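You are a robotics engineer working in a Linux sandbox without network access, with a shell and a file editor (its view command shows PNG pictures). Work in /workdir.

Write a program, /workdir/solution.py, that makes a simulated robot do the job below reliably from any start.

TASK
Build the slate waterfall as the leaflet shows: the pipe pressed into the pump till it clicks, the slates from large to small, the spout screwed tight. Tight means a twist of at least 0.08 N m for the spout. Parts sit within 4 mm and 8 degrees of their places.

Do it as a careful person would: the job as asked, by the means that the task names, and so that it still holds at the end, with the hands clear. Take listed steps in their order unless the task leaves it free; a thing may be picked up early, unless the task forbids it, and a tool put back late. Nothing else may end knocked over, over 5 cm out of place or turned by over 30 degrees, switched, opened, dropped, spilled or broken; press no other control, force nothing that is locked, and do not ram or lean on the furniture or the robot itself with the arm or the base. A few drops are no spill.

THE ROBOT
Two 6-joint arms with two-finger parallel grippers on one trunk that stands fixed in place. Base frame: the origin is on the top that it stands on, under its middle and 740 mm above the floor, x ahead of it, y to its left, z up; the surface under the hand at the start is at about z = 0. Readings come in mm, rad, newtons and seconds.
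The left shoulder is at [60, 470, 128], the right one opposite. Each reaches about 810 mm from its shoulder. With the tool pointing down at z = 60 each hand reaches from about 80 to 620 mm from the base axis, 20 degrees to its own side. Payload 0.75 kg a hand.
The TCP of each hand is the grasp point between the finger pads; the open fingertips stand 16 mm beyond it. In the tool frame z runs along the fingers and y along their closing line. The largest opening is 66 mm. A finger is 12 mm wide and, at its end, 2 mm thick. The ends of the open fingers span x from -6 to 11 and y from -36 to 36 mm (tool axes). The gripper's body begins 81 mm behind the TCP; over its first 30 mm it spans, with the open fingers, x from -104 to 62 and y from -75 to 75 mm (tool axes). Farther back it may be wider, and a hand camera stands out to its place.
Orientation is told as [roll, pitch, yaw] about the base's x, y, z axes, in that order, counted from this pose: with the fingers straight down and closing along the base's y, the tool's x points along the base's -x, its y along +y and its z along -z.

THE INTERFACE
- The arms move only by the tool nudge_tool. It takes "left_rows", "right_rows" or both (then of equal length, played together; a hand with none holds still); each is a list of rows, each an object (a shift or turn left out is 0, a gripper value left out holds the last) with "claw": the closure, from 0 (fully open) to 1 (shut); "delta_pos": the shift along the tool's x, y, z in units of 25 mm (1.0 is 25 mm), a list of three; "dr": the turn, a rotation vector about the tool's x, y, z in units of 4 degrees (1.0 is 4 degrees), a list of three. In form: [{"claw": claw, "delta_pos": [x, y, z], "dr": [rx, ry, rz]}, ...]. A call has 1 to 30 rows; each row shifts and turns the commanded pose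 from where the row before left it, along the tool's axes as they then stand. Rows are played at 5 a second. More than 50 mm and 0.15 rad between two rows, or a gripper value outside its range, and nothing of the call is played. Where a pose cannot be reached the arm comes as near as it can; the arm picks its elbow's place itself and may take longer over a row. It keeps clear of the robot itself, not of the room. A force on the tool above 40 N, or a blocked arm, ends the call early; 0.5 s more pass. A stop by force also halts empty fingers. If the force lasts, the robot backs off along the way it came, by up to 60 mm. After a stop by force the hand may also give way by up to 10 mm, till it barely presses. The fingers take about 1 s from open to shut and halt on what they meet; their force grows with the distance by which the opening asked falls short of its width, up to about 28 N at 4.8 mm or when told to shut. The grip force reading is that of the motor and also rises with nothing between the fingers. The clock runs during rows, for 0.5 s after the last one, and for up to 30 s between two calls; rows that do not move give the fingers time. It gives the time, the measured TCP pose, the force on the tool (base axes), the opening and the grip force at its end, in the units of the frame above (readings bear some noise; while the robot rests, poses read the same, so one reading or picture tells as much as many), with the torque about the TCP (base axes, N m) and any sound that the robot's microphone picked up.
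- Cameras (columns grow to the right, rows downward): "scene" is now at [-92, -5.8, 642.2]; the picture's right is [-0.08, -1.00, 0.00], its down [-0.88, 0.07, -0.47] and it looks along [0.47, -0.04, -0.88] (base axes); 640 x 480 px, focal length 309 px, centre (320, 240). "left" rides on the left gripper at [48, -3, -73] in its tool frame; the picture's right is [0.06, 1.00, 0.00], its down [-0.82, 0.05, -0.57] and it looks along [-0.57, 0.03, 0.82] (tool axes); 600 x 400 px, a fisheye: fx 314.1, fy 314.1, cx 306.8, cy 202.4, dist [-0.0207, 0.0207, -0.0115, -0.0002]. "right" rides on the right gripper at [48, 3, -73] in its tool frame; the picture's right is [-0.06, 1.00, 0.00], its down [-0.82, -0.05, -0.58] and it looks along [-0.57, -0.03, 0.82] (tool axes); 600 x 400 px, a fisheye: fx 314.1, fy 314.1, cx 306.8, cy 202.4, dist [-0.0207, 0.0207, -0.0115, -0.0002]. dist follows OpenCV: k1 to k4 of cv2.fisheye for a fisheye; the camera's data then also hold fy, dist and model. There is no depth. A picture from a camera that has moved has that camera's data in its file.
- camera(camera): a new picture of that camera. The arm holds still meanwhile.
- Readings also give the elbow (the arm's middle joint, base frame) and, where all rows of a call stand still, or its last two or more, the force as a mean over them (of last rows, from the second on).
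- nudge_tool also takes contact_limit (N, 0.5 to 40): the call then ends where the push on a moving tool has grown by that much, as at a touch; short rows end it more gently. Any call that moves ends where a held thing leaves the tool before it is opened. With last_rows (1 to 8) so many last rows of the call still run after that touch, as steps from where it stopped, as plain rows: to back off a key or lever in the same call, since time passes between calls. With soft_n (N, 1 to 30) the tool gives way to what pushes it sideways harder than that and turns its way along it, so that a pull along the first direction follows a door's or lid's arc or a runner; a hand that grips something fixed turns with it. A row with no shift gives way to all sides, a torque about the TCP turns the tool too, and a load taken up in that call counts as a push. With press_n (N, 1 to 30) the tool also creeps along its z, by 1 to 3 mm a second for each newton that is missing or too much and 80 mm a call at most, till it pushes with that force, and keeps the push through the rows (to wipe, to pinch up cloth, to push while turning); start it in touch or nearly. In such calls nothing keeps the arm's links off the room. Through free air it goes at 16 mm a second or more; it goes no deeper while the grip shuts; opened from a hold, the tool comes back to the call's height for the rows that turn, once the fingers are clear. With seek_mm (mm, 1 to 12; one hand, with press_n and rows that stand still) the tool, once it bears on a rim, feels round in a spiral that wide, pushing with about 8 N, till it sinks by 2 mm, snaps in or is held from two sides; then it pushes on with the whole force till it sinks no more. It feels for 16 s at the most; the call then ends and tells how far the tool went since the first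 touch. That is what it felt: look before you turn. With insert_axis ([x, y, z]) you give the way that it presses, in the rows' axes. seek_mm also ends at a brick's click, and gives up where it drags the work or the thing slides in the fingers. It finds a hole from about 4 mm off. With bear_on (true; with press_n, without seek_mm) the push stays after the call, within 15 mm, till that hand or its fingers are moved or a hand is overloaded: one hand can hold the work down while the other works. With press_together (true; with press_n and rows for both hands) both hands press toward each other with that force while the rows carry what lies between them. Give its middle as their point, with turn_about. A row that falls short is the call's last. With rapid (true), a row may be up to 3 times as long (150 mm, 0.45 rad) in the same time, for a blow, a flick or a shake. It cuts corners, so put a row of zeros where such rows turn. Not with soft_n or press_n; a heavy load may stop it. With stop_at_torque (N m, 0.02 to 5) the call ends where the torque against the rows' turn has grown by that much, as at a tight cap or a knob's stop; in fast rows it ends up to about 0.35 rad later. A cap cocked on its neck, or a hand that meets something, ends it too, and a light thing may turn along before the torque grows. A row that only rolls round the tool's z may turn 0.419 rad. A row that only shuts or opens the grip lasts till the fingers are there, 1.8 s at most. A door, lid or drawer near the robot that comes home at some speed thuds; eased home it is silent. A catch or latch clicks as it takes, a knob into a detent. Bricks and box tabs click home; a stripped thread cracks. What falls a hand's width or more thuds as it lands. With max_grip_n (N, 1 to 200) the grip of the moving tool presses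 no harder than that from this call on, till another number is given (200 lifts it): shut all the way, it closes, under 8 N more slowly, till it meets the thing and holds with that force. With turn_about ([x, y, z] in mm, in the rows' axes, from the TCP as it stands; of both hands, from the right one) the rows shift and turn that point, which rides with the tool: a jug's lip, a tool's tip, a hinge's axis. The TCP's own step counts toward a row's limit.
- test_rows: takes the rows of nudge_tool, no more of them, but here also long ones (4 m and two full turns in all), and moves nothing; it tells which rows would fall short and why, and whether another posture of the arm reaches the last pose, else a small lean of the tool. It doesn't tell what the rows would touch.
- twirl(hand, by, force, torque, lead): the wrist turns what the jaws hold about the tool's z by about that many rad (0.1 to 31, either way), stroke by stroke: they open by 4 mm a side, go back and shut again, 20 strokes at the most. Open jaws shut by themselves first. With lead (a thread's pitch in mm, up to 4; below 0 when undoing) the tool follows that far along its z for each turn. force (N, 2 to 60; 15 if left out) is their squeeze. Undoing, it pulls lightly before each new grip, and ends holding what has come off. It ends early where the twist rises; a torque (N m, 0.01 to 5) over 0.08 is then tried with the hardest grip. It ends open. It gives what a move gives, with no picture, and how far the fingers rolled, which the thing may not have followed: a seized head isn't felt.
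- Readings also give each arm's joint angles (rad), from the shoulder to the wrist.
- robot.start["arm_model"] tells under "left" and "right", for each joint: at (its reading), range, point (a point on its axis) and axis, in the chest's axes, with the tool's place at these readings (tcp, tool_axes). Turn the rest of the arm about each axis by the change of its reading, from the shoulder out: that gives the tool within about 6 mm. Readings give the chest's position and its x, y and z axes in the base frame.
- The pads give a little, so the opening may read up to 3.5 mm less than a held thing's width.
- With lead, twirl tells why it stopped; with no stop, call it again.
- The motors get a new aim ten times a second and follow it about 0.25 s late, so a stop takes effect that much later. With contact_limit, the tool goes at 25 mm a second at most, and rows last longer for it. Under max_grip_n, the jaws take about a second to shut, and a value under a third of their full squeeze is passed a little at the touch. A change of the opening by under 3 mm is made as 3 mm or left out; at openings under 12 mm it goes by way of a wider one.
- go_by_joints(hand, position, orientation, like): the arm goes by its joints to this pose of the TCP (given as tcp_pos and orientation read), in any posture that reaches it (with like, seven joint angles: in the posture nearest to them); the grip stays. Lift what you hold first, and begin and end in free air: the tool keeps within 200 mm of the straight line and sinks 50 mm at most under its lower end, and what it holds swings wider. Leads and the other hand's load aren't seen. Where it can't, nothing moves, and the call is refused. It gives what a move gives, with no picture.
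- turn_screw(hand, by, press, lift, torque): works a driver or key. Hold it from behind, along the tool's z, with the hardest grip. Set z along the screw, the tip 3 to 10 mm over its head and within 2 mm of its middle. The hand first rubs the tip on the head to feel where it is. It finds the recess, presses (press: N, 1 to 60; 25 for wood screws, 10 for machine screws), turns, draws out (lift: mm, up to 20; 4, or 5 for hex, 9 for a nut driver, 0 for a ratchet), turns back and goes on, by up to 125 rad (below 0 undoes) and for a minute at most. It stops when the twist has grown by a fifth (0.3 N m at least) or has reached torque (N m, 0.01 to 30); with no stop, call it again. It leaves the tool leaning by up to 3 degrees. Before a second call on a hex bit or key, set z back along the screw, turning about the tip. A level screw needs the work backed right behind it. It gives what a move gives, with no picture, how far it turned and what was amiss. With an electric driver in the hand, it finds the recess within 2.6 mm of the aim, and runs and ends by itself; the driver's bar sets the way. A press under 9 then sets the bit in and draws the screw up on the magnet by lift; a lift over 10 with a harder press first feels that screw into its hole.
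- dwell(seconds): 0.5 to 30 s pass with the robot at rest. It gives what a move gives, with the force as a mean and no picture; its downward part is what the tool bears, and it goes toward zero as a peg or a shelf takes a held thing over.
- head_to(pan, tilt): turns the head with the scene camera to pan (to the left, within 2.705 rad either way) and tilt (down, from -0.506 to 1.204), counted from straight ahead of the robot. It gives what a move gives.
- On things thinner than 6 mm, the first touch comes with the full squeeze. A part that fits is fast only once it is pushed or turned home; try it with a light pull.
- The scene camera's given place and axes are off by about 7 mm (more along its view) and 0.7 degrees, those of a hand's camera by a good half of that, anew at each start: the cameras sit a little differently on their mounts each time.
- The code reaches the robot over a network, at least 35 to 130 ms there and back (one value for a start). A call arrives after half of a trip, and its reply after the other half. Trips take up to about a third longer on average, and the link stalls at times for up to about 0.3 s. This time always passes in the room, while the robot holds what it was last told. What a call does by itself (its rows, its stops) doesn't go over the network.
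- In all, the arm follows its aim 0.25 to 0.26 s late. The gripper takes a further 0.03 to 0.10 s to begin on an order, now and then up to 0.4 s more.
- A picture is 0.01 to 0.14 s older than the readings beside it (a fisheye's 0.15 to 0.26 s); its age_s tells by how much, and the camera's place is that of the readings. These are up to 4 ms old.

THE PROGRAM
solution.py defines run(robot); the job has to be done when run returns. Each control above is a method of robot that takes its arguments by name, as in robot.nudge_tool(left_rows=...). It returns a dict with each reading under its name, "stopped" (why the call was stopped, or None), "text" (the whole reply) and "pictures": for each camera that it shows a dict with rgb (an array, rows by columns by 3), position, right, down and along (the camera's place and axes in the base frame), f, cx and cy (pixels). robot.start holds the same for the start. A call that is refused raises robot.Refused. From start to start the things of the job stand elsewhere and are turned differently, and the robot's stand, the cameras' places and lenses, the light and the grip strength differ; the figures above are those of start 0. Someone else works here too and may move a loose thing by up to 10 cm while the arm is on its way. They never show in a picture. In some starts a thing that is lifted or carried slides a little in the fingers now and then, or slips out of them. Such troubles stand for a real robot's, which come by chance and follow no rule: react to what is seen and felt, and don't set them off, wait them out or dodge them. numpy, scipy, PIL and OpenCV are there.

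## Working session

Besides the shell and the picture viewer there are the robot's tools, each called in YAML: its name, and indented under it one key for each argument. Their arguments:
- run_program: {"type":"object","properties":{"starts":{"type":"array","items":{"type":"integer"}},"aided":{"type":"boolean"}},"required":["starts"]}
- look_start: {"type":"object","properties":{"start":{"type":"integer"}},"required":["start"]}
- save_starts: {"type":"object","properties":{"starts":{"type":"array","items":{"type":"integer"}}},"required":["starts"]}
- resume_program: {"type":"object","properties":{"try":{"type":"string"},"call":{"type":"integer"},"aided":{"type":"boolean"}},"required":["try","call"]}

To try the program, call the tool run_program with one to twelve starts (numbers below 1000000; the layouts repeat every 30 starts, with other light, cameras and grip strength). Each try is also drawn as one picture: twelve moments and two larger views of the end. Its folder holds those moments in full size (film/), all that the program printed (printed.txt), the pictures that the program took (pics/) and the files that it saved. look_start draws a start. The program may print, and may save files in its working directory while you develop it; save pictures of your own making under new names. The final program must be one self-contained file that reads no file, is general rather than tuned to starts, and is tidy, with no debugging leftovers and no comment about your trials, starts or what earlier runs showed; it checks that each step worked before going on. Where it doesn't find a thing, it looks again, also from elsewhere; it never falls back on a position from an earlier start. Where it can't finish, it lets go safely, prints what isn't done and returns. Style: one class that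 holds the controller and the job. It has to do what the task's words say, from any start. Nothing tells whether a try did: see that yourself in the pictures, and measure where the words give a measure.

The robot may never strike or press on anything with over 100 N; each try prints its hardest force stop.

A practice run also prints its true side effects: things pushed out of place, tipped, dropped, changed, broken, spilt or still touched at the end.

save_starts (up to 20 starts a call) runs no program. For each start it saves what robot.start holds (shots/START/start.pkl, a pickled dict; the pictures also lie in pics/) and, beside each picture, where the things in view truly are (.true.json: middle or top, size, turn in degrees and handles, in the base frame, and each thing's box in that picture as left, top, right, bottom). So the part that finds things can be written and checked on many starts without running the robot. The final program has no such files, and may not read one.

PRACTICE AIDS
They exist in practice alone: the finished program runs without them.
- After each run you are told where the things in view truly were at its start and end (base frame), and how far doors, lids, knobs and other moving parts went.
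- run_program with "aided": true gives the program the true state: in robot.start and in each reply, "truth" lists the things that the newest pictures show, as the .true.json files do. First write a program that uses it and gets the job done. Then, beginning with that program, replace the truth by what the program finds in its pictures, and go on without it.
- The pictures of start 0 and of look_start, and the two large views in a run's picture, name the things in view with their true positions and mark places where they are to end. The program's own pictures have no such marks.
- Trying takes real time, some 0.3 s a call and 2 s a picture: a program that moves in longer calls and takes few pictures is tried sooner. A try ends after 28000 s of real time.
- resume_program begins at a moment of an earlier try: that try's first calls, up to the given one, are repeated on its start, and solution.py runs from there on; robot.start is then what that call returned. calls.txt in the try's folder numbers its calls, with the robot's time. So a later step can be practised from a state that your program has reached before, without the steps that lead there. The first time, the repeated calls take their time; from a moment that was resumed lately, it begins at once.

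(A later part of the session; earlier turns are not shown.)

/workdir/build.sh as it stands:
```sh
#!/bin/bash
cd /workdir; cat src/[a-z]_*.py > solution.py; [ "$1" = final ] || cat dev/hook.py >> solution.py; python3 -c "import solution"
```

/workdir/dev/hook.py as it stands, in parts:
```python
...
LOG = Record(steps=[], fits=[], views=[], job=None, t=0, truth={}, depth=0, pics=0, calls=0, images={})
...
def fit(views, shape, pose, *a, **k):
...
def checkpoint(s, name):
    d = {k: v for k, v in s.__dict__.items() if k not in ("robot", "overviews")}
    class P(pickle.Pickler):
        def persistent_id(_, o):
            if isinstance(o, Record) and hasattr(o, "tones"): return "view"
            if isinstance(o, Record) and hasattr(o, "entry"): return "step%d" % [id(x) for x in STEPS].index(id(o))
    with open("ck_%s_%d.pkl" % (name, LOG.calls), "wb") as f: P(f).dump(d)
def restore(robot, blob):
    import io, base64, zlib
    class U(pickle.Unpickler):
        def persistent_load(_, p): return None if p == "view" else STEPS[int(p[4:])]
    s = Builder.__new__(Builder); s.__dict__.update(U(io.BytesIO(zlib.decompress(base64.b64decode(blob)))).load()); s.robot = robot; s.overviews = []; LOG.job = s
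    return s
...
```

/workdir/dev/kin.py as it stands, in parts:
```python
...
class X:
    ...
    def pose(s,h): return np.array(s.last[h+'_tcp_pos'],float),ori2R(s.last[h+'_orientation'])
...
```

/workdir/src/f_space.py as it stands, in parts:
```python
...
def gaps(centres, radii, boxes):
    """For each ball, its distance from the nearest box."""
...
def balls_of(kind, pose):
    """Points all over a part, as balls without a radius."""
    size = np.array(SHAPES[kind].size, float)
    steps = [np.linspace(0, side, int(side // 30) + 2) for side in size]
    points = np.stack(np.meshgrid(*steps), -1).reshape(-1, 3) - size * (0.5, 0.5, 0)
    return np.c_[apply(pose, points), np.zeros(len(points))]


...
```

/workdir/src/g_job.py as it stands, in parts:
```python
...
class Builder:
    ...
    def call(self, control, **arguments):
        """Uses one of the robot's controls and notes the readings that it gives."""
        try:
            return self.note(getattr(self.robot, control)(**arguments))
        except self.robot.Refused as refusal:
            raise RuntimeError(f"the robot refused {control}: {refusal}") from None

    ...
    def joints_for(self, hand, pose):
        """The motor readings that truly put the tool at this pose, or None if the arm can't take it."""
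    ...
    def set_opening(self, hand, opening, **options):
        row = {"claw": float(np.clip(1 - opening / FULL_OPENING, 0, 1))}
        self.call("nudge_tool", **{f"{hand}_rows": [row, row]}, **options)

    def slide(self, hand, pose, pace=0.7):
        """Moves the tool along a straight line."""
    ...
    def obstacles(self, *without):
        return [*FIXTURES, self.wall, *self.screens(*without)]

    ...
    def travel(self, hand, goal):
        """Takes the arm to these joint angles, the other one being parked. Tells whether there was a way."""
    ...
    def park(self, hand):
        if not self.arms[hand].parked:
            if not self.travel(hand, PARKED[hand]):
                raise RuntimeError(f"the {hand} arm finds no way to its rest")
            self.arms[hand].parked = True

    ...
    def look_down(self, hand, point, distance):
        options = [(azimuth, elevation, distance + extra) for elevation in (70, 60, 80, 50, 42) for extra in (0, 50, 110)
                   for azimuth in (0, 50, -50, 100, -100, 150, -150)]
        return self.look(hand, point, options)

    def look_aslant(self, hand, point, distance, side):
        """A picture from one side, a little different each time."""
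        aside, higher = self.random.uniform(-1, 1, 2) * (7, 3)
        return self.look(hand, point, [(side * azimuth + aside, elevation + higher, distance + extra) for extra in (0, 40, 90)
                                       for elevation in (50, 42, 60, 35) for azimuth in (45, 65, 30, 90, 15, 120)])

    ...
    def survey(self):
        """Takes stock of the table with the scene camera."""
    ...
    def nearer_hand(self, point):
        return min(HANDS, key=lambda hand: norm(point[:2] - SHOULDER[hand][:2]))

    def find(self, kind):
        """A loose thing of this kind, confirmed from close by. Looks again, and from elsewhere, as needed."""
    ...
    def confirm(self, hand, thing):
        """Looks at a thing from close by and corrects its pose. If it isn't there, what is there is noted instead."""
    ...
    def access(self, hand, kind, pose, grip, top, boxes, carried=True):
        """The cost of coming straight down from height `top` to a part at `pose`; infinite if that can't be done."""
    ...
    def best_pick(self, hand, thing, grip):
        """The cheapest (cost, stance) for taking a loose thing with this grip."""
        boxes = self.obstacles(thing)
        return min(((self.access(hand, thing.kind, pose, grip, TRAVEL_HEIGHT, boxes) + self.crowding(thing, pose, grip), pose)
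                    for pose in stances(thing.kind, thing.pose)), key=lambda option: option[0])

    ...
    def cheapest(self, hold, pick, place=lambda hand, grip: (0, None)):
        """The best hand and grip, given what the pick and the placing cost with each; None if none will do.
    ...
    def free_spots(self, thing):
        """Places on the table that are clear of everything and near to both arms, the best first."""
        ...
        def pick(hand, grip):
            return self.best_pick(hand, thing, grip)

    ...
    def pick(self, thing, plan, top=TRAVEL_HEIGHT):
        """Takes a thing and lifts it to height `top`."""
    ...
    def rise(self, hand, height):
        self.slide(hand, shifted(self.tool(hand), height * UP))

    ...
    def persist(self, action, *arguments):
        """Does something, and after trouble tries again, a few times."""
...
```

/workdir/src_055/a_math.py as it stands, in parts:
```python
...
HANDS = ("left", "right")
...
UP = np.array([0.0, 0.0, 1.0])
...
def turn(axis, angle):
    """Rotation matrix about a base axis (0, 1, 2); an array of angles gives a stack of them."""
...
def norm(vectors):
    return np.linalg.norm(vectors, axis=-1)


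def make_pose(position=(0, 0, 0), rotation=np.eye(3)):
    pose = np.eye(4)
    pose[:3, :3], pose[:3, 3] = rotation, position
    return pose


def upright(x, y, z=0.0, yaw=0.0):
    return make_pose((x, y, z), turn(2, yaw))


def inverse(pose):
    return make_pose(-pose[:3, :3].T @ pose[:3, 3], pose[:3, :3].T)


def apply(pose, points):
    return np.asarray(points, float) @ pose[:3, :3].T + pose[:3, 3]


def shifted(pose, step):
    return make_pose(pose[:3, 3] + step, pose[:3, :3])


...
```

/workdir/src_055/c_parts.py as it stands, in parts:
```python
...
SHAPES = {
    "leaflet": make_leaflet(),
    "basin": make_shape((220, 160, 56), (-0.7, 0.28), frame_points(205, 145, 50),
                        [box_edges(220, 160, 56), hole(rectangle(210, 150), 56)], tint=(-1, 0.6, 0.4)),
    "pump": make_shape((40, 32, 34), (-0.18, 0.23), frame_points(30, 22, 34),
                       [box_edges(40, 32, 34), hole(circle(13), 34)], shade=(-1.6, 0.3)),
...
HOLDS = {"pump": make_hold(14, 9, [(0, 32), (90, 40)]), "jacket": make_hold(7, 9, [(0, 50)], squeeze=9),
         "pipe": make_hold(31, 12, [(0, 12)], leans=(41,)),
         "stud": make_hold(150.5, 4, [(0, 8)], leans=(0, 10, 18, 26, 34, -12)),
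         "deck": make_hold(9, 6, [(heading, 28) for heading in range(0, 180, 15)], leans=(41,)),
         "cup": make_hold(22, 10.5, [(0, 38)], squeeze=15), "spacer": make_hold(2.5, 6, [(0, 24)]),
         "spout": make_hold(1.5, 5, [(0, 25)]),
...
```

```bash
cd /workdir; cat mkexp; ls runs/056_start199/ | grep ck_0; cat > dev/exp13.py <<'E'
def _run(robot):
    s = restore(robot, BLOB)
    s.survey()
    for kind, rad, spot in (("cup", 19, (150, -30)), ("spacer", 12, (240, -250)), ("spout", 12.5, (330, -180)), ("pipe", 6, (150, 380))):
        t = s.find(kind); hand = s.nearer_hand(np.array([*spot, 0.]))
        if t.views[0].hand != hand: s.confirm(hand, t)
        hold = Record(**{**HOLDS[kind].__dict__, "leans": (46,)})
        plan = s.cheapest(hold, lambda h, g: s.best_pick(h, t, g) if h == hand else (math.inf, None))
        s.pick(t, plan)
        best = None
        for sp in [spot] + [tuple(x[0].pose[:2, 3]) for x in s.free_spots(Record(kind="largest slate" if kind == "pipe" else "small slate"))]:
            for yaw in np.radians(np.arange(0, 360, 15)):
                P = upright(*sp, rad + (8 if kind == "pipe" else 3), yaw) @ make_pose(rotation=turn(1, math.pi / 2)) @ upright(0, 0, -SHAPES[kind].size[2] / 2)
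                c = s.access(hand, kind, P, plan.grip, 100, s.obstacles())
                room = gaps(balls_of(kind, P)[:, :3], 0, s.obstacles()).min()
                if room > 25 and (best is None or c < best[0]): best = (c, P)
            if best and best[0] < 5: break
        P = best[1]; print(kind, best[0], P[:3, 3])
        s.travel(hand, s.joints_for(hand, shifted(P, 100 * UP) @ inverse(s.arms[hand].held.pose)))
        s.slide(hand, P @ inverse(s.arms[hand].held.pose))
        s.set_opening(hand, plan.grip.width + 20); s.arms[hand].held = None
        s.call("dwell", seconds=2); s.rise(hand, 100)
        mid = apply(P, SHAPES[kind].size[2] / 2 * UP) * (1, 1, 0) + 10 * UP
        for f in (lambda: s.look_down(hand, mid, 200), lambda: s.look_aslant(hand, mid, 200, 1), lambda: s.look_aslant(hand, mid, 200, -1)):
            v = f(); fit([v], SHAPES[kind], P, [1, 1, 1, 0, 0, 0])
            print(len(LOG.fits) - 1, end=" ")
        print([t for t in LOG.truth if kind in t["name"] and norm(t["centre"][:2] - mid[:2]) < 90])
    for h in HANDS: s.park(h)
    checkpoint(s, "laid")
E
./build.sh; ./mkexp runs/056_start199/ck_02_*.pkl exp13.py
```

```text
#!/bin/bash
# mkexp checkpoint.pkl exp.py
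cd /workdir; cat src/[a-z]_*.py dev/hook.py > solution.py
python3 -c "import sys,zlib,base64; print('BLOB=%r' % base64.b64encode(zlib.compress(open('$1','rb').read())).decode())" >> solution.py
cat dev/$2 >> solution.py; python3 -c "import solution"; echo $1
ck_00_51.pkl
ck_01_135.pkl
ck_02_198.pkl
ck_03_286.pkl
ck_04_364.pkl
ck_05_424.pkl
ck_06_487.pkl
ck_07_551.pkl
ck_08_622.pkl
ck_09_709.pkl
runs/056_start199/ck_02_198.pkl
```

resume_program:
  try: "056_start199"
  call: 198
  aided: true

```text
start 199: the program ran to its end; ended at 469 s after 106 calls; force stops 0; side effects: none; picture: runs/057_start199/film.png
truly, at the start (base frame, mm): waterfall basin middle [374.0, 29.0, 28.0], turned -180.0 degrees; cordless pump middle [438.0, -109.0, 17.0], turned 130.0 degrees; filter jacket middle [146.0, 256.0, 13.0], turned 100.0 degrees; basin deck middle [395.0, 289.0, 11.0], turned -92.0 degrees; largest slate middle [167.0, 36.0, 5.0], turned 28.0 degrees; spacer middle [435.0, -380.0, 7.0], turned -167.0 degrees; large slate middle [434.0, -213.0, 5.0], turned 149.0 degrees; spacer middle [242.0, -381.0, 7.0], turned 150.0 degrees; middle slate middle [138.0, -151.0, 5.0], turned -47.0 degrees; spacer middle [333.0, -379.0, 7.0], turned 176.0 degrees; small slate middle [324.0, -312.0, 5.0], turned 169.0 degrees; spacer middle [534.0, -273.0, 7.0], turned -161.0 degrees; smallest slate middle [528.0, -460.0, 5.0], turned -15.0 degrees; plant cup middle [193.0, -61.0, 33.0], turned 66.0 degrees; plant cup middle [345.0, -441.0, 33.0], turned 67.0 degrees; riser pipe middle [273.0, 376.0, 84.0], turned -80.0 degrees
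truly, at the end (base frame, mm): waterfall basin middle [374.0, 29.0, 28.0], turned -180.0 degrees; cordless pump middle [373.0, 29.0, 23.0], turned 180.0 degrees; filter jacket middle [374.0, 28.0, 25.0], turned 180.0 degrees; basin deck middle [395.0, 289.0, 11.0], turned -92.0 degrees; largest slate middle [167.0, 36.0, 5.0], turned 28.0 degrees; spacer middle [435.0, -380.0, 7.0], turned -167.0 degrees; large slate middle [434.0, -213.0, 5.0], turned 149.0 degrees; spacer middle [242.0, -381.0, 7.0], turned 150.0 degrees; middle slate middle [138.0, -151.0, 5.0], turned -47.0 degrees; spacer middle [333.0, -379.0, 7.0], turned 176.0 degrees; small slate middle [324.0, -312.0, 5.0], turned 169.0 degrees; spacer middle [237.0, -259.0, 12.0], turned -45.0 degrees; smallest slate middle [528.0, -460.0, 5.0], turned -15.0 degrees; plant cup middle [193.0, -61.0, 33.0], turned 66.0 degrees; plant cup middle [101.0, 147.0, 19.0], turned 45.0 degrees; riser pipe middle [273.0, 376.0, 84.0], turned -80.0 degrees
cup 0.9026517443100619 [ 76.7 173.3  22. ]
12 13 14 [{'name': 'plant cup', 'centre': [101.0, 147.0, 19.0], 'size': [38.0, 38.0, 66.0], 'yaw': 45.0, 'tilt': 90, 'foot_top_z': [-8.0, 46.0]}]
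spacer 0.22873985857149903 [ 235.1 -254.9   15. ]
25 26 27 [{'name': 'spacer', 'centre': [237.0, -259.0, 12.0], 'size': [24.0, 24.0, 14.0], 'yaw': -45.0, 'tilt': 90, 'foot_top_z': [-2.0, 26.0]}]
RuntimeError('the right arm was stopped: stopped in row 9 (right hand): the held thing left the tool; the commanded pose is now the measured one')
rec 0 tests 3 END t=469 cpu=7 pics=17
```

```bash
cd /workdir; python3 - <<'E'
s=open('dev/exp13.py').read()
head,rest=s.split('    for kind, rad, spot in (',1)
line,body=rest.split('\n',1)
body,tail=body.split('    for h in HANDS: s.park(h)')
s=head+'    def lay(kind, rad, spot):\n'+body+'    for a in ('+line+'\n        s.persist(lay, *a)\n    for h in HANDS: s.park(h)'+tail
open('dev/exp13.py','w').write(s)
E
./mkexp runs/056_start199/ck_02_*.pkl exp13.py
```

```text
runs/056_start199/ck_02_198.pkl
```

resume_program:
  try: "056_start199"
  call: 198
  aided: true

```text
start 199: the program ran to its end; ended at 590 s after 177 calls; force stops 0; side effects: none; picture: runs/058_start199/film.png
truly, at the start (base frame, mm): waterfall basin middle [374.0, 29.0, 28.0], turned -180.0 degrees; cordless pump middle [438.0, -109.0, 17.0], turned 130.0 degrees; filter jacket middle [146.0, 256.0, 13.0], turned 100.0 degrees; basin deck middle [395.0, 289.0, 11.0], turned -92.0 degrees; largest slate middle [167.0, 36.0, 5.0], turned 28.0 degrees; spacer middle [435.0, -380.0, 7.0], turned -167.0 degrees; large slate middle [434.0, -213.0, 5.0], turned 149.0 degrees; spacer middle [242.0, -381.0, 7.0], turned 150.0 degrees; middle slate middle [138.0, -151.0, 5.0], turned -47.0 degrees; spacer middle [333.0, -379.0, 7.0], turned 176.0 degrees; small slate middle [324.0, -312.0, 5.0], turned 169.0 degrees; spacer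 middle [534.0, -273.0, 7.0], turned -161.0 degrees; smallest slate middle [528.0, -460.0, 5.0], turned -15.0 degrees; plant cup middle [193.0, -61.0, 33.0], turned 66.0 degrees; plant cup middle [345.0, -441.0, 33.0], turned 67.0 degrees; riser pipe middle [273.0, 376.0, 84.0], turned -80.0 degrees
truly, at the end (base frame, mm): waterfall basin middle [374.0, 29.0, 28.0], turned -180.0 degrees; cordless pump middle [373.0, 29.0, 23.0], turned 180.0 degrees; filter jacket middle [374.0, 28.0, 25.0], turned 180.0 degrees; basin deck middle [395.0, 289.0, 11.0], turned -92.0 degrees; largest slate middle [167.0, 36.0, 5.0], turned 28.0 degrees; spacer middle [435.0, -380.0, 7.0], turned -167.0 degrees; large slate middle [434.0, -213.0, 5.0], turned 149.0 degrees; spacer middle [242.0, -381.0, 7.0], turned 150.0 degrees; middle slate middle [138.0, -151.0, 5.0], turned -47.0 degrees; spacer middle [333.0, -379.0, 7.0], turned 176.0 degrees; small slate middle [324.0, -312.0, 5.0], turned 169.0 degrees; spacer middle [239.0, -255.0, 12.0], turned -45.0 degrees; smallest slate middle [528.0, -460.0, 5.0], turned -15.0 degrees; plant cup middle [193.0, -61.0, 33.0], turned 66.0 degrees; plant cup middle [80.0, 133.0, 20.0], turned 77.0 degrees; riser pipe middle [202.0, 217.0, 6.0], turned 13.0 degrees
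cup 0.9026517443100619 [ 76.7 173.3  22. ]
12 13 14 [{'name': 'plant cup', 'centre': [100.0, 147.0, 19.0], 'size': [38.0, 38.0, 66.0], 'yaw': 45.0, 'tilt': 90, 'foot_top_z': [-8.0, 46.0]}]
spacer 0.2290503330028153 [ 235.1 -254.9   15. ]
25 26 27 [{'name': 'spacer', 'centre': [239.0, -255.0, 12.0], 'size': [24.0, 24.0, 14.0], 'yaw': -45.0, 'tilt': 90, 'foot_top_z': [-2.0, 26.0]}]
spout 0.4875301951984867 [ 317.4 -187.2   15.5]
40 41 42 []
pipe 0.3644815836405523 [100. 254.  14.]
71 72 73 []
rec 0 tests 13 END t=590 cpu=10 pics=28
```

```bash
cd /workdir; ls; wc -l src/*.py dev/hook.py; cat build.sh; ls runs | tail -20
```

```text
build.sh
dev
lg
mkexp
pics
runs
shots
solution.py
src
src_040
src_049
src_051
src_054
src_055
st
start0
view
   237 src/a_math.py
   213 src/b_edges.py
   153 src/c_parts.py
   117 src/d_find.py
    59 src/e_adjust.py
   106 src/f_space.py
  1211 src/g_job.py
   162 dev/hook.py
  2258 total
#!/bin/bash
cd /workdir; cat src/[a-z]_*.py > solution.py; [ "$1" = final ] || cat dev/hook.py >> solution.py; python3 -c "import solution"
053_start159
053_start165
053_start179
054_start165
055_start151
055_start159
055_start160
055_start161
055_start162
055_start165
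056_start162
056_start193
056_start194
056_start196
056_start198
056_start199
056_start200
056_start201
057_start199
058_start199
```

```bash
cd /workdir; cat src/a_math.py src/b_edges.py
```

```text
"""Builds the slate waterfall: pump, jacket, pipe, deck, cups, slates with spacers, spout."""
import contextlib
import itertools
import math
from types import SimpleNamespace as Record

import cv2
import numpy as np
from scipy.spatial.transform import Rotation

# ---------------------------------------------------------------- poses and the arms' kinematics
# Lengths are in mm, angles in rad. A pose is a 4 x 4 matrix. Joint vectors leave out the
# dummy joint and count about the same axes on both arms.

HANDS = ("left", "right")
OTHER = {"left": "right", "right": "left"}
UP = np.array([0.0, 0.0, 1.0])
TOOL_DOWN = np.diag([-1.0, 1.0, -1.0])
SHOULDER = {"left": np.array([60.0, 470.0, 128.0]), "right": np.array([60.0, -470.0, 128.0])}
JOINT_SIGN = {"left": np.array([-1, 1, 1, -1, 1, -1]), "right": np.ones(6)}
JOINT_LOW = np.array([-3.0, -1.765, 0.35, -2.7, 0.22, -2.9])
JOINT_HIGH = np.array([3.0, 1.17, 3.05, 2.7, 2.15, 2.9])
JOINT_STIFFNESS = np.array([300.0, 300.0, 300.0, 80.0, 80.0, 80.0])
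UPPER_ARM = np.array([59.5, 0.0, 300.0])
FOREARM = 300.0
HAND_LENGTH = 199.8
FULL_OPENING = 66.0


def turn(axis, angle):
    """Rotation matrix about a base axis (0, 1, 2); an array of angles gives a stack of them."""
    angle = np.asarray(angle, float)
    out = np.zeros(angle.shape + (3, 3))
    i, j = (axis + 1) % 3, (axis + 2) % 3
    out[..., axis, axis] = 1
    out[..., i, i] = out[..., j, j] = np.cos(angle)
    out[..., j, i] = np.sin(angle)
    out[..., i, j] = -out[..., j, i]
    return out


def from_rotvec(vector):
    return Rotation.from_rotvec(vector).as_matrix()


def to_rotvec(matrix):
    return Rotation.from_matrix(matrix).as_rotvec()


def wrap(angle, period=2 * math.pi):
    return (angle + period / 2) % period - period / 2


def norm(vectors):
    return np.linalg.norm(vectors, axis=-1)


def make_pose(position=(0, 0, 0), rotation=np.eye(3)):
    pose = np.eye(4)
    pose[:3, :3], pose[:3, 3] = rotation, position
    return pose


def upright(x, y, z=0.0, yaw=0.0):
    return make_pose((x, y, z), turn(2, yaw))


def inverse(pose):
    return make_pose(-pose[:3, :3].T @ pose[:3, 3], pose[:3, :3].T)


def apply(pose, points):
    return np.asarray(points, float) @ pose[:3, :3].T + pose[:3, 3]


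def shifted(pose, step):
    return make_pose(pose[:3, 3] + step, pose[:3, :3])


def yaw_of(pose):
    return math.atan2(pose[1, 0], pose[0, 0])


def tilt_of(pose):
    return math.acos(min(1.0, abs(pose[2, 2])))


def tool_axes(heading, lean=0.0, roll=0.0):
    """Fingers down, the camera looking toward `heading`; `lean` swings the fingertips that way."""
    return turn(2, heading) @ turn(1, -lean) @ turn(0, roll) @ TOOL_DOWN


def facing(direction):
    """Axes whose z points along `direction`."""
    return turn(2, math.atan2(direction[1], direction[0])) @ turn(1, math.atan2(norm(direction[:2]), direction[2]))


def chain(hand, q):
    """Elbow, wrist, TCP and tool axes for joint angles q (one vector or a stack)."""
    q = np.asarray(q, float)
    upper = turn(2, q[..., 0]) @ turn(1, q[..., 1])
    fore = upper @ turn(1, q[..., 2])
    axes = fore @ turn(2, q[..., 3]) @ turn(1, q[..., 4]) @ turn(2, q[..., 5])
    elbow = SHOULDER[hand] + upper @ UPPER_ARM
    wrist = elbow + FOREARM * fore[..., 2]
    return elbow, wrist, wrist + HAND_LENGTH * axes[..., 2], axes


def forward(hand, q):
    return make_pose(*chain(hand, q)[2:])


def backward(hand, pose, flipped=False):
    """Joint angles with the elbow up that give this pose, or None beyond the reach."""
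    wrist = pose[:3, 3] - HAND_LENGTH * pose[:3, 2] - SHOULDER[hand]
    upper, span = norm(UPPER_ARM), norm(wrist)
    if not 40 < span < upper + FOREARM:
        return None
    slope = math.atan2(norm(wrist[:2]), wrist[2])
    shoulder = slope - math.acos((upper ** 2 + span ** 2 - FOREARM ** 2) / (2 * upper * span))
    shoulder -= math.atan2(UPPER_ARM[0], UPPER_ARM[2])
    fore = slope + math.acos((FOREARM ** 2 + span ** 2 - upper ** 2) / (2 * FOREARM * span))
    waist = math.atan2(wrist[1], wrist[0])
    rest = (turn(2, waist) @ turn(1, fore)).T @ pose[:3, :3]
    roll, bend = math.atan2(rest[1, 2], rest[0, 2]), math.acos(np.clip(rest[2, 2], -1, 1))
    spin = math.atan2(rest[2, 1], -rest[2, 0])
    if flipped:
        roll, bend, spin = wrap(roll + math.pi), -bend, wrap(spin + math.pi)
    return np.array([waist, shoulder, fore - shoulder, roll, bend, spin])


def lead(hand, q, way=0.0):
    """How far the commands have to lead the joints, against the arm's weight and against the friction
    of joints that are to move forward (`way` 1) or backward (-1)."""
    elbow, wrist = (((point - SHOULDER[hand]) * turn(2, q[..., 0])[..., 0]).sum(-1) for point in chain(hand, q)[:2])
    weight, friction = np.zeros_like(q), np.zeros_like(q) + (5.7, 0, 8, 2.5, 2.6, 4)
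    weight[..., 1], weight[..., 2], friction[..., 1] = (110 - wrist) / 19, (elbow - wrist) / 30, np.abs(wrist) / 39
    return (weight + friction * way) / 1000


def leverage(hand, q, point):
    """How far a point of the tool moves with each joint (3 x 6, mm/rad)."""
    tcp, axes = chain(hand, np.vstack([q, q + 1e-5 * np.eye(6)]))[2:]
    places = tcp + axes @ point
    return (places[1:] - places[0]).T / 1e-5


def thrust(hand, q, point):
    """How far the commands have to lead the joints for each newton with which a point of the tool pushes down."""
    return -leverage(hand, q, point)[2] / 1000 / JOINT_STIFFNESS


def way_of(change):
    return np.clip(change / 1.2e-3, -1, 1)


# An arm's calibration: joint offsets, the camera's shift and turn on its mount, the base's shift
# and tilt, and the sag of shoulder and elbow at full stretch. These are their expected sizes.
CALIBRATION_SPREAD = np.r_[np.radians([1.0, 0.6, 0.6, 2.5, 2.0, 2.5]), [3.5] * 3, np.radians([0.4] * 3),
                           [2.5, 2.5, 1.5], np.radians([0.12, 0.12]), np.radians([0.3, 0.3])]


def joint_errors(q, calibration):
    errors = np.zeros_like(q) + calibration[:6]
    fore = np.sin(q[..., 1] + q[..., 2])
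    errors[..., 1] += calibration[17] * (np.sin(q[..., 1] + 0.2) + fore) / 2
    errors[..., 2] += calibration[18] * fore
    return errors


def base_error(hand, calibration):
    tilt = turn(0, calibration[15]) @ turn(1, calibration[16])
    return make_pose(SHOULDER[hand] - tilt @ SHOULDER[hand] + calibration[12:15], tilt)


def true_tool(hand, q, calibration):
    """Where the TCP and the tool axes truly are when the motors read q."""
    base = base_error(hand, calibration)
    tcp, axes = chain(hand, q + joint_errors(q, calibration))[2:]
    return apply(base, tcp), base[:3, :3] @ axes


def true_mount(mount, calibration):
    return make_pose(mount[:3, 3] + calibration[6:9], from_rotvec(calibration[9:12]) @ mount[:3, :3])


# ---------------------------------------------------------------- cameras

def project(lens, points):
    """Pixels of points given in the camera's frame."""
    x, y, z = np.moveaxis(points, -1, 0)
    if lens.dist is None:
        scale = 1 / np.maximum(z, 1e-3)
    else:
        radius = np.hypot(x, y) + 1e-9
        angle = np.minimum(np.arctan2(radius, z), 1.45)
        scale = angle * np.polyval(np.r_[lens.dist[::-1], 1], angle ** 2) / radius
    return np.stack([lens.cx + lens.fx * scale * x, lens.cy + lens.fy * scale * y], -1)


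def pixels(view, points):
    return project(view.lens, (np.asarray(points, float) - view.pose[:3, 3]) @ view.pose[:3, :3])


def sample(image, uv):
    """Interpolated values of an image at pixels uv (any shape), zero outside of it."""
    flat = np.asarray(uv, np.float32).reshape(-1, 2)
    padded = np.zeros((-(-max(len(flat), 1) // 512) * 512, 2), np.float32)
    padded[:len(flat)] = flat
    values = cv2.remap(image, padded.reshape(-1, 512, 2), None, cv2.INTER_LINEAR)
    return values.reshape((-1,) + image.shape[2:])[:len(flat)].reshape(uv.shape[:-1] + image.shape[2:])


def blur(image, sigma):
    return cv2.GaussianBlur(image, (0, 0), sigma)


def tones(rgb):
    """Log brightness, redness and blueness."""
    red, green, blue = np.moveaxis(np.log(rgb.astype(np.float32) + 12), -1, 0)
    return np.stack([(red + green + blue) / 3, red - green, blue - green], -1)


def make_view(picture):
    lens = Record(fx=picture["f"], fy=picture.get("fy", picture["f"]), cx=picture["cx"], cy=picture["cy"],
                  dist=np.array(picture["dist"]) if picture.get("dist") is not None else None)
    axes = from_rotvec(to_rotvec(np.array([picture["right"], picture["down"], picture["along"]]).T))
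    rgb = blur(np.asarray(picture["rgb"], np.float32), 0.7)
    free = np.zeros(rgb.shape[:2], np.float32)
    free[3:-3, 3:-3] = 1
    if lens.dist is not None:
        rows, columns = np.indices(free.shape)
        free[np.hypot(columns - lens.cx, rows - lens.cy) > 1.02 * lens.fx] = 0
    return Record(lens=lens, pose=make_pose(picture["position"], axes), rgb=rgb, tones=tones(rgb), free=free,
                  hand=None, q=None, fields={})


# ---------------------------------------------------------------- fitting the edges of a part to pictures
# A shape has a table of edge samples: point, tangent, the normals of the two faces that meet there,
# and how rough the edge is. Round parts also list the pieces of their profile (radius and height
# at both ends), whose flanks depend on the viewpoint.

def circle(diameter, centre=(0, 0), count=48):
    angles = np.arange(count) * 2 * math.pi / count
    return centre + diameter / 2 * np.c_[np.cos(angles), np.sin(angles)]


def rectangle(length, width):
    return np.array([(1, -1), (1, 1), (-1, 1), (-1, -1)]) * (length / 2, width / 2)


def oval(length, width):
    unit = circle(2, count=64)
    return np.sign(unit) * np.abs(unit) ** (2 / 3) * (length / 2, width / 2)


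def loop(outline, z, face=1, rough=0.0):
    """Samples along an outline that runs anticlockwise round solid matter, or clockwise round a hole.
    It bounds a top (`face` 1) or an underside (-1)."""
    ring = np.vstack([outline, outline[:1]])
    along = np.r_[0, np.cumsum(norm(np.diff(ring, axis=0)))]
    count = int(4 * math.sqrt(along[-1]))
    at = (np.arange(count) + 0.5) / count * along[-1]

    def point(s):
        return np.c_[np.interp(s, along, ring[:, 0]), np.interp(s, along, ring[:, 1]), np.full(count, z)]

    tangents = point(at + 0.3) - point(at - 0.3)
    tangents /= norm(tangents)[:, None]
    return np.c_[point(at), tangents, np.cross(tangents, UP), np.tile(np.r_[face * UP, rough], (count, 1))]


def hole(outline, z):
    return loop(outline[::-1], z)


def box_edges(length, width, height):
    outline = rectangle(length, width)
    corners = [[x, y, z, 0, 0, 1, np.sign(x), 0, 0, 0, np.sign(y), 0, 0]
               for x, y in outline for z in np.linspace(0, height, 10)[2:-1]]
    return np.vstack([loop(outline, height), loop(outline, 0, -1, rough=1.0)[::2], corners])


def flanks(profile, eye, rough):
    """Samples along the outline of a round part as it is seen from `eye` (in its own frame)."""
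    rows = []
    heading, distance = math.atan2(eye[1], eye[0]), norm(eye[:2]) + 1e-6
    for r0, z0, r1, z1 in profile:
        slope = (r1 - r0) / (z1 - z0)
        cosine = (r0 + slope * (eye[2] - z0)) / distance
        for side in (-1, 1) if abs(cosine) < 0.7 and distance * (z1 - z0) > 3 * abs(eye[2] - z0) else ():
            angle = heading + side * math.acos(cosine)
            outward = np.array([math.cos(angle), math.sin(angle), 0])
            tangent = (outward * slope + UP) / math.hypot(slope, 1)
            for z in np.linspace(z0, z1, int(2 * math.sqrt(z1 - z0)) + 2)[1:-1]:
                rows.append(np.r_[outward * (r0 + slope * (z - z0)) + z * UP, tangent, outward, 0, 0, 0, rough])
    return np.array(rows).reshape(-1, 13)


def visible_edges(view, shape, pose):
    """The samples that face the camera, with their pixels and outward normals in the picture."""
    eye = apply(inverse(pose), view.pose[:3, 3])
    table = np.vstack([shape.edges, flanks(shape.profile, eye, shape.rough), *(shape.details if norm(eye) < 330 else ())])
    sight = eye - table[:, :3]
    sight /= norm(sight)[:, None]
    toward = np.c_[(sight * table[:, 6:9]).sum(1), (sight * table[:, 9:12]).sum(1)]
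    crease = (toward.min(1) > 0.05) & (table[:, 11] == 1)
    shown = crease | (toward.max(1) > 0.05) & (toward.min(1) < 0) | ~table[:, 9:12].any(1)
    table, crease = table[shown], crease[shown]
    uv, ahead, outward = pixels(view, apply(pose, table[:, :3] + 0.2 * np.stack([0 * table[:, :3], table[:, 3:6],
                                                                               table[:, 6:9]])))
    normals = (ahead - uv)[:, ::-1] * (1, -1) / (norm(ahead - uv)[:, None] + 1e-9)
    normals *= np.where(((outward - uv) * normals).sum(1) < 0, -1, 1)[:, None]
    return Record(points=table[:, :3], uv=uv, normals=normals, crease=crease,
                  outer=(table[:, :2] * table[:, 6:8]).sum(1) > 0,
                  slack=np.hypot(1, table[:, 12] * view.lens.fx / norm(eye - table[:, :3])))


def edge_field(view, sigma):
    """Direction (as a doubled angle) and distinctness (0 to 1) of the colour edges at one scale."""
    if sigma not in view.fields:
        image = blur(view.tones * np.float32([1, 0.8, 0.8]), sigma)
        du, dv = (cv2.Sobel(image, cv2.CV_32F, *order) / 8 for order in ((1, 0), (0, 1)))
        uu, vv, uv = (du * du).sum(2), (dv * dv).sum(2), (du * dv).sum(2)
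        view.fields[sigma] = np.dstack([uu - vv, 2 * uv]) / (uu + vv + (0.06 / (sigma + 0.7)) ** 2)[..., None]
    return view.fields[sigma] * view.free[..., None]


def search(view, shape, pose, reach, turns=(0.0,), alike=None, motion="slide"):
    """The pose, moved by up to `reach` mm and turned by one of `turns`, whose edges match best. The `motion` is
    a slide in its own plane, a lean, or a swing about the camera, as when the camera's aim is in doubt.
    The colour counts too if `alike` tells for each pixel how well it has the shape's."""
    middle, pivot = apply(pose, shape.middle * UP), upright(0, 0, shape.middle)
    eye = make_pose(view.pose[:3, 3], facing(middle - view.pose[:3, 3]))
    distance = norm(middle - eye[:3, 3])

    def moved(x, y, angle):
        if motion == "swing":
            return eye @ make_pose(rotation=from_rotvec([x / distance, y / distance, angle])) @ inverse(eye) @ pose
        if motion == "lean":
            return pose @ pivot @ make_pose(rotation=from_rotvec(np.array([x, y, 0]) / shape.size[2])) @ inverse(pivot)
        return pose @ upright(x, y, 0, angle)

    def on_grid(points, angle):
        here, *slid = (pixels(view, apply(moved(*axis, angle), points)) for axis in ((0, 0), (1, 0), (0, 1)))
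        return here + np.tensordot(grid, slid - here, 1)

    pixel = distance / view.lens.fx
    for stride, sigma, span in ((2 * pixel, 1.3, reach), (0.7 * pixel, 0.4, 3 * pixel)):
        steps = np.arange(-math.ceil(span / stride), math.ceil(span / stride) + 1) * stride
        grid = np.stack(np.meshgrid(steps, steps), -1).reshape(-1, 2)
        grid = grid[norm(grid) <= span + stride / 2]
        field, best = edge_field(view, sigma), (-2.0, pose)
        for angle in turns:
            edges = visible_edges(view, shape, moved(0, 0, angle))
            doubled = np.c_[edges.normals[:, 0] ** 2 - edges.normals[:, 1] ** 2, 2 * edges.normals.prod(1)]
            scores = (sample(field, on_grid(edges.points, angle)) * doubled).sum((1, 2)) / (len(doubled) + 1)
            if alike is not None:
                scores += 0.3 * sample(alike, on_grid(shape.patch, angle)).mean(1)
            if scores.max() > best[0]:
                best = (scores.max(), moved(*grid[scores.argmax()], angle))
        pose = best[1]
        turns = np.array([-0.5, -0.25, 0, 0.25, 0.5]) * (turns[1] - turns[0]) if len(turns) > 1 else (0.0,)
    return pose


def foliage(view):
    return (view.tones[..., 1] < -0.08) & (view.tones[..., 2] < -0.3)


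def match_edges(view, shape, pose, reach, screens):
    """Looks up to `reach` pixels across each sample for an edge. Brightness has to drop across a crease,
    and the shape's tint, if it has one, across its outline. `screens` are boxes that may hide samples."""
    edges = visible_edges(view, shape, pose)
    widest = reach + edges.slack.max(initial=1) - 1
    offsets = np.arange(-math.ceil(widest) - 1.5, widest + 2, 0.5)
    lines = edges.uv[:, None] + offsets[:, None] * edges.normals[:, None]
    free = view.free * ~foliage(view) if shape.leafy else view.free
    seen = sample(free, lines[:, np.abs(offsets) <= 2.5]).min(1) > 0.99
    seen &= ~screened(view.pose[:3, 3], apply(pose, edges.points), screens)
    along = edges.normals[:, None, ::-1] * (1, -1)
    colours = sum(sample(view.rgb, lines + side * along) for side in (-1, 0, 1)) / 3
    drop = (colours[:, :-2] - colours[:, 2:]) / (colours.mean((1, 2))[:, None, None] + 25)
    strength = np.where(edges.crease[:, None] & shape.matt, drop.mean(2), norm(drop) / 1.7)
    if shape.tint is not None:
        strength = np.where((edges.outer & ~edges.crease)[:, None], drop @ shape.tint, strength)
    strength = strength * (sample(free, lines[:, 1:-1]) > 0.99)
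    before, middle, after, offsets = strength[:, :-2], strength[:, 1:-1], strength[:, 2:], offsets[2:-2]
    share = offsets / (reach + edges.slack[:, None] - 1)
    peaks = np.where((middle > before) & (middle >= after) & (np.abs(share) <= 1), np.maximum(middle, 0), 0)
    best = np.arange(len(peaks)), (np.sqrt(peaks) * np.exp(-0.7 * share ** 2)).argmax(1)
    offset = offsets[best[1]] + np.clip(0.25 * (after - before)[best] / ((2 * middle - before - after)[best] + 1e-9),
                                        -0.5, 0.5)
    return Record(view=view, points=edges.points[seen], uv=(edges.uv + offset[:, None] * edges.normals)[seen],
                  normals=(edges.normals / edges.slack[:, None])[seen],
                  weight=np.clip((peaks[best] - 0.015) / 0.06, 0, 1)[seen], total=max(len(seen), 1))


def fit(views, shape, pose, spread, reaches=(3, 2, 2), screens=()):
    """Moves a pose till the shape's edges lie on those in the views. `spread` tells how far it is expected
    to shift along, and to turn about, the shape's axes at its middle; zero fixes that freedom.
    The result's support is the share of the unhidden samples that found their edge."""
    centre = upright(0, 0, shape.middle)
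    free = np.flatnonzero(spread)
    spread = np.asarray(spread, float)[free]

    def moved(change):
        full = np.zeros(6)
        full[free] = change * spread
        return pose @ centre @ make_pose(full[:3], from_rotvec(full[3:])) @ inverse(centre)

    def misfit(change):
        there = moved(change)
        return np.concatenate([((pixels(m.view, apply(there, m.points)) - m.uv) * m.normals).sum(1) for m in matches])

    change = np.zeros(len(free))
    for reach in reaches:
        matches = [match_edges(view, shape, moved(change), reach, screens) for view in views]
        strength = np.concatenate([m.weight for m in matches])
        errors = misfit(change)
        slopes = np.stack([(misfit(change + 1e-3 * axis) - errors) * 1e3 for axis in np.eye(len(free))], 1)
        step = np.zeros(len(free))
        for width in np.linspace(reach, max(0.3 * reach, 0.8), 4):
            weights = strength / (1 + ((errors + slopes @ step) / width) ** 2) ** 2 / max(1.0, width) ** 2
            normal = slopes.T @ (slopes * weights[:, None]) + np.eye(len(free))
            step = -np.linalg.solve(normal, slopes.T @ (weights * errors) + change)
        change = change + step
    agree = np.minimum(strength * 2, 1) * (np.abs(misfit(change)) < 1.0)
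    for match, part in zip(matches, np.split(agree, np.cumsum([len(m.weight) for m in matches])[:-1])):
        match.agree = part
    return Record(pose=moved(change), support=agree.sum() / (len(agree) + 2), matches=matches,
                  seen=len(agree) / sum(m.total for m in matches))


def hide(view, corners, margin=3):
    """Marks the convex body with these corners as hiding what lies behind it."""
    corners = np.asarray(corners, float)
    share = np.linspace(0, 1, 7)[:, None, None, None]
    points = apply(inverse(view.pose), (corners[:, None] * share + corners * (1 - share)).reshape(-1, 3))
    points = points[points[:, 2] > 0.15 * norm(points)]
    if len(points):
        outline = cv2.convexHull(np.int32(np.round(project(view.lens, points))))
        cv2.fillConvexPoly(view.free, outline, 0)
        cv2.polylines(view.free, [outline], True, 0, 2 * margin + 1)


def prism(outline, bottom, top):
    return np.vstack([np.c_[outline, np.full(len(outline), z)] for z in (bottom, top)])
```

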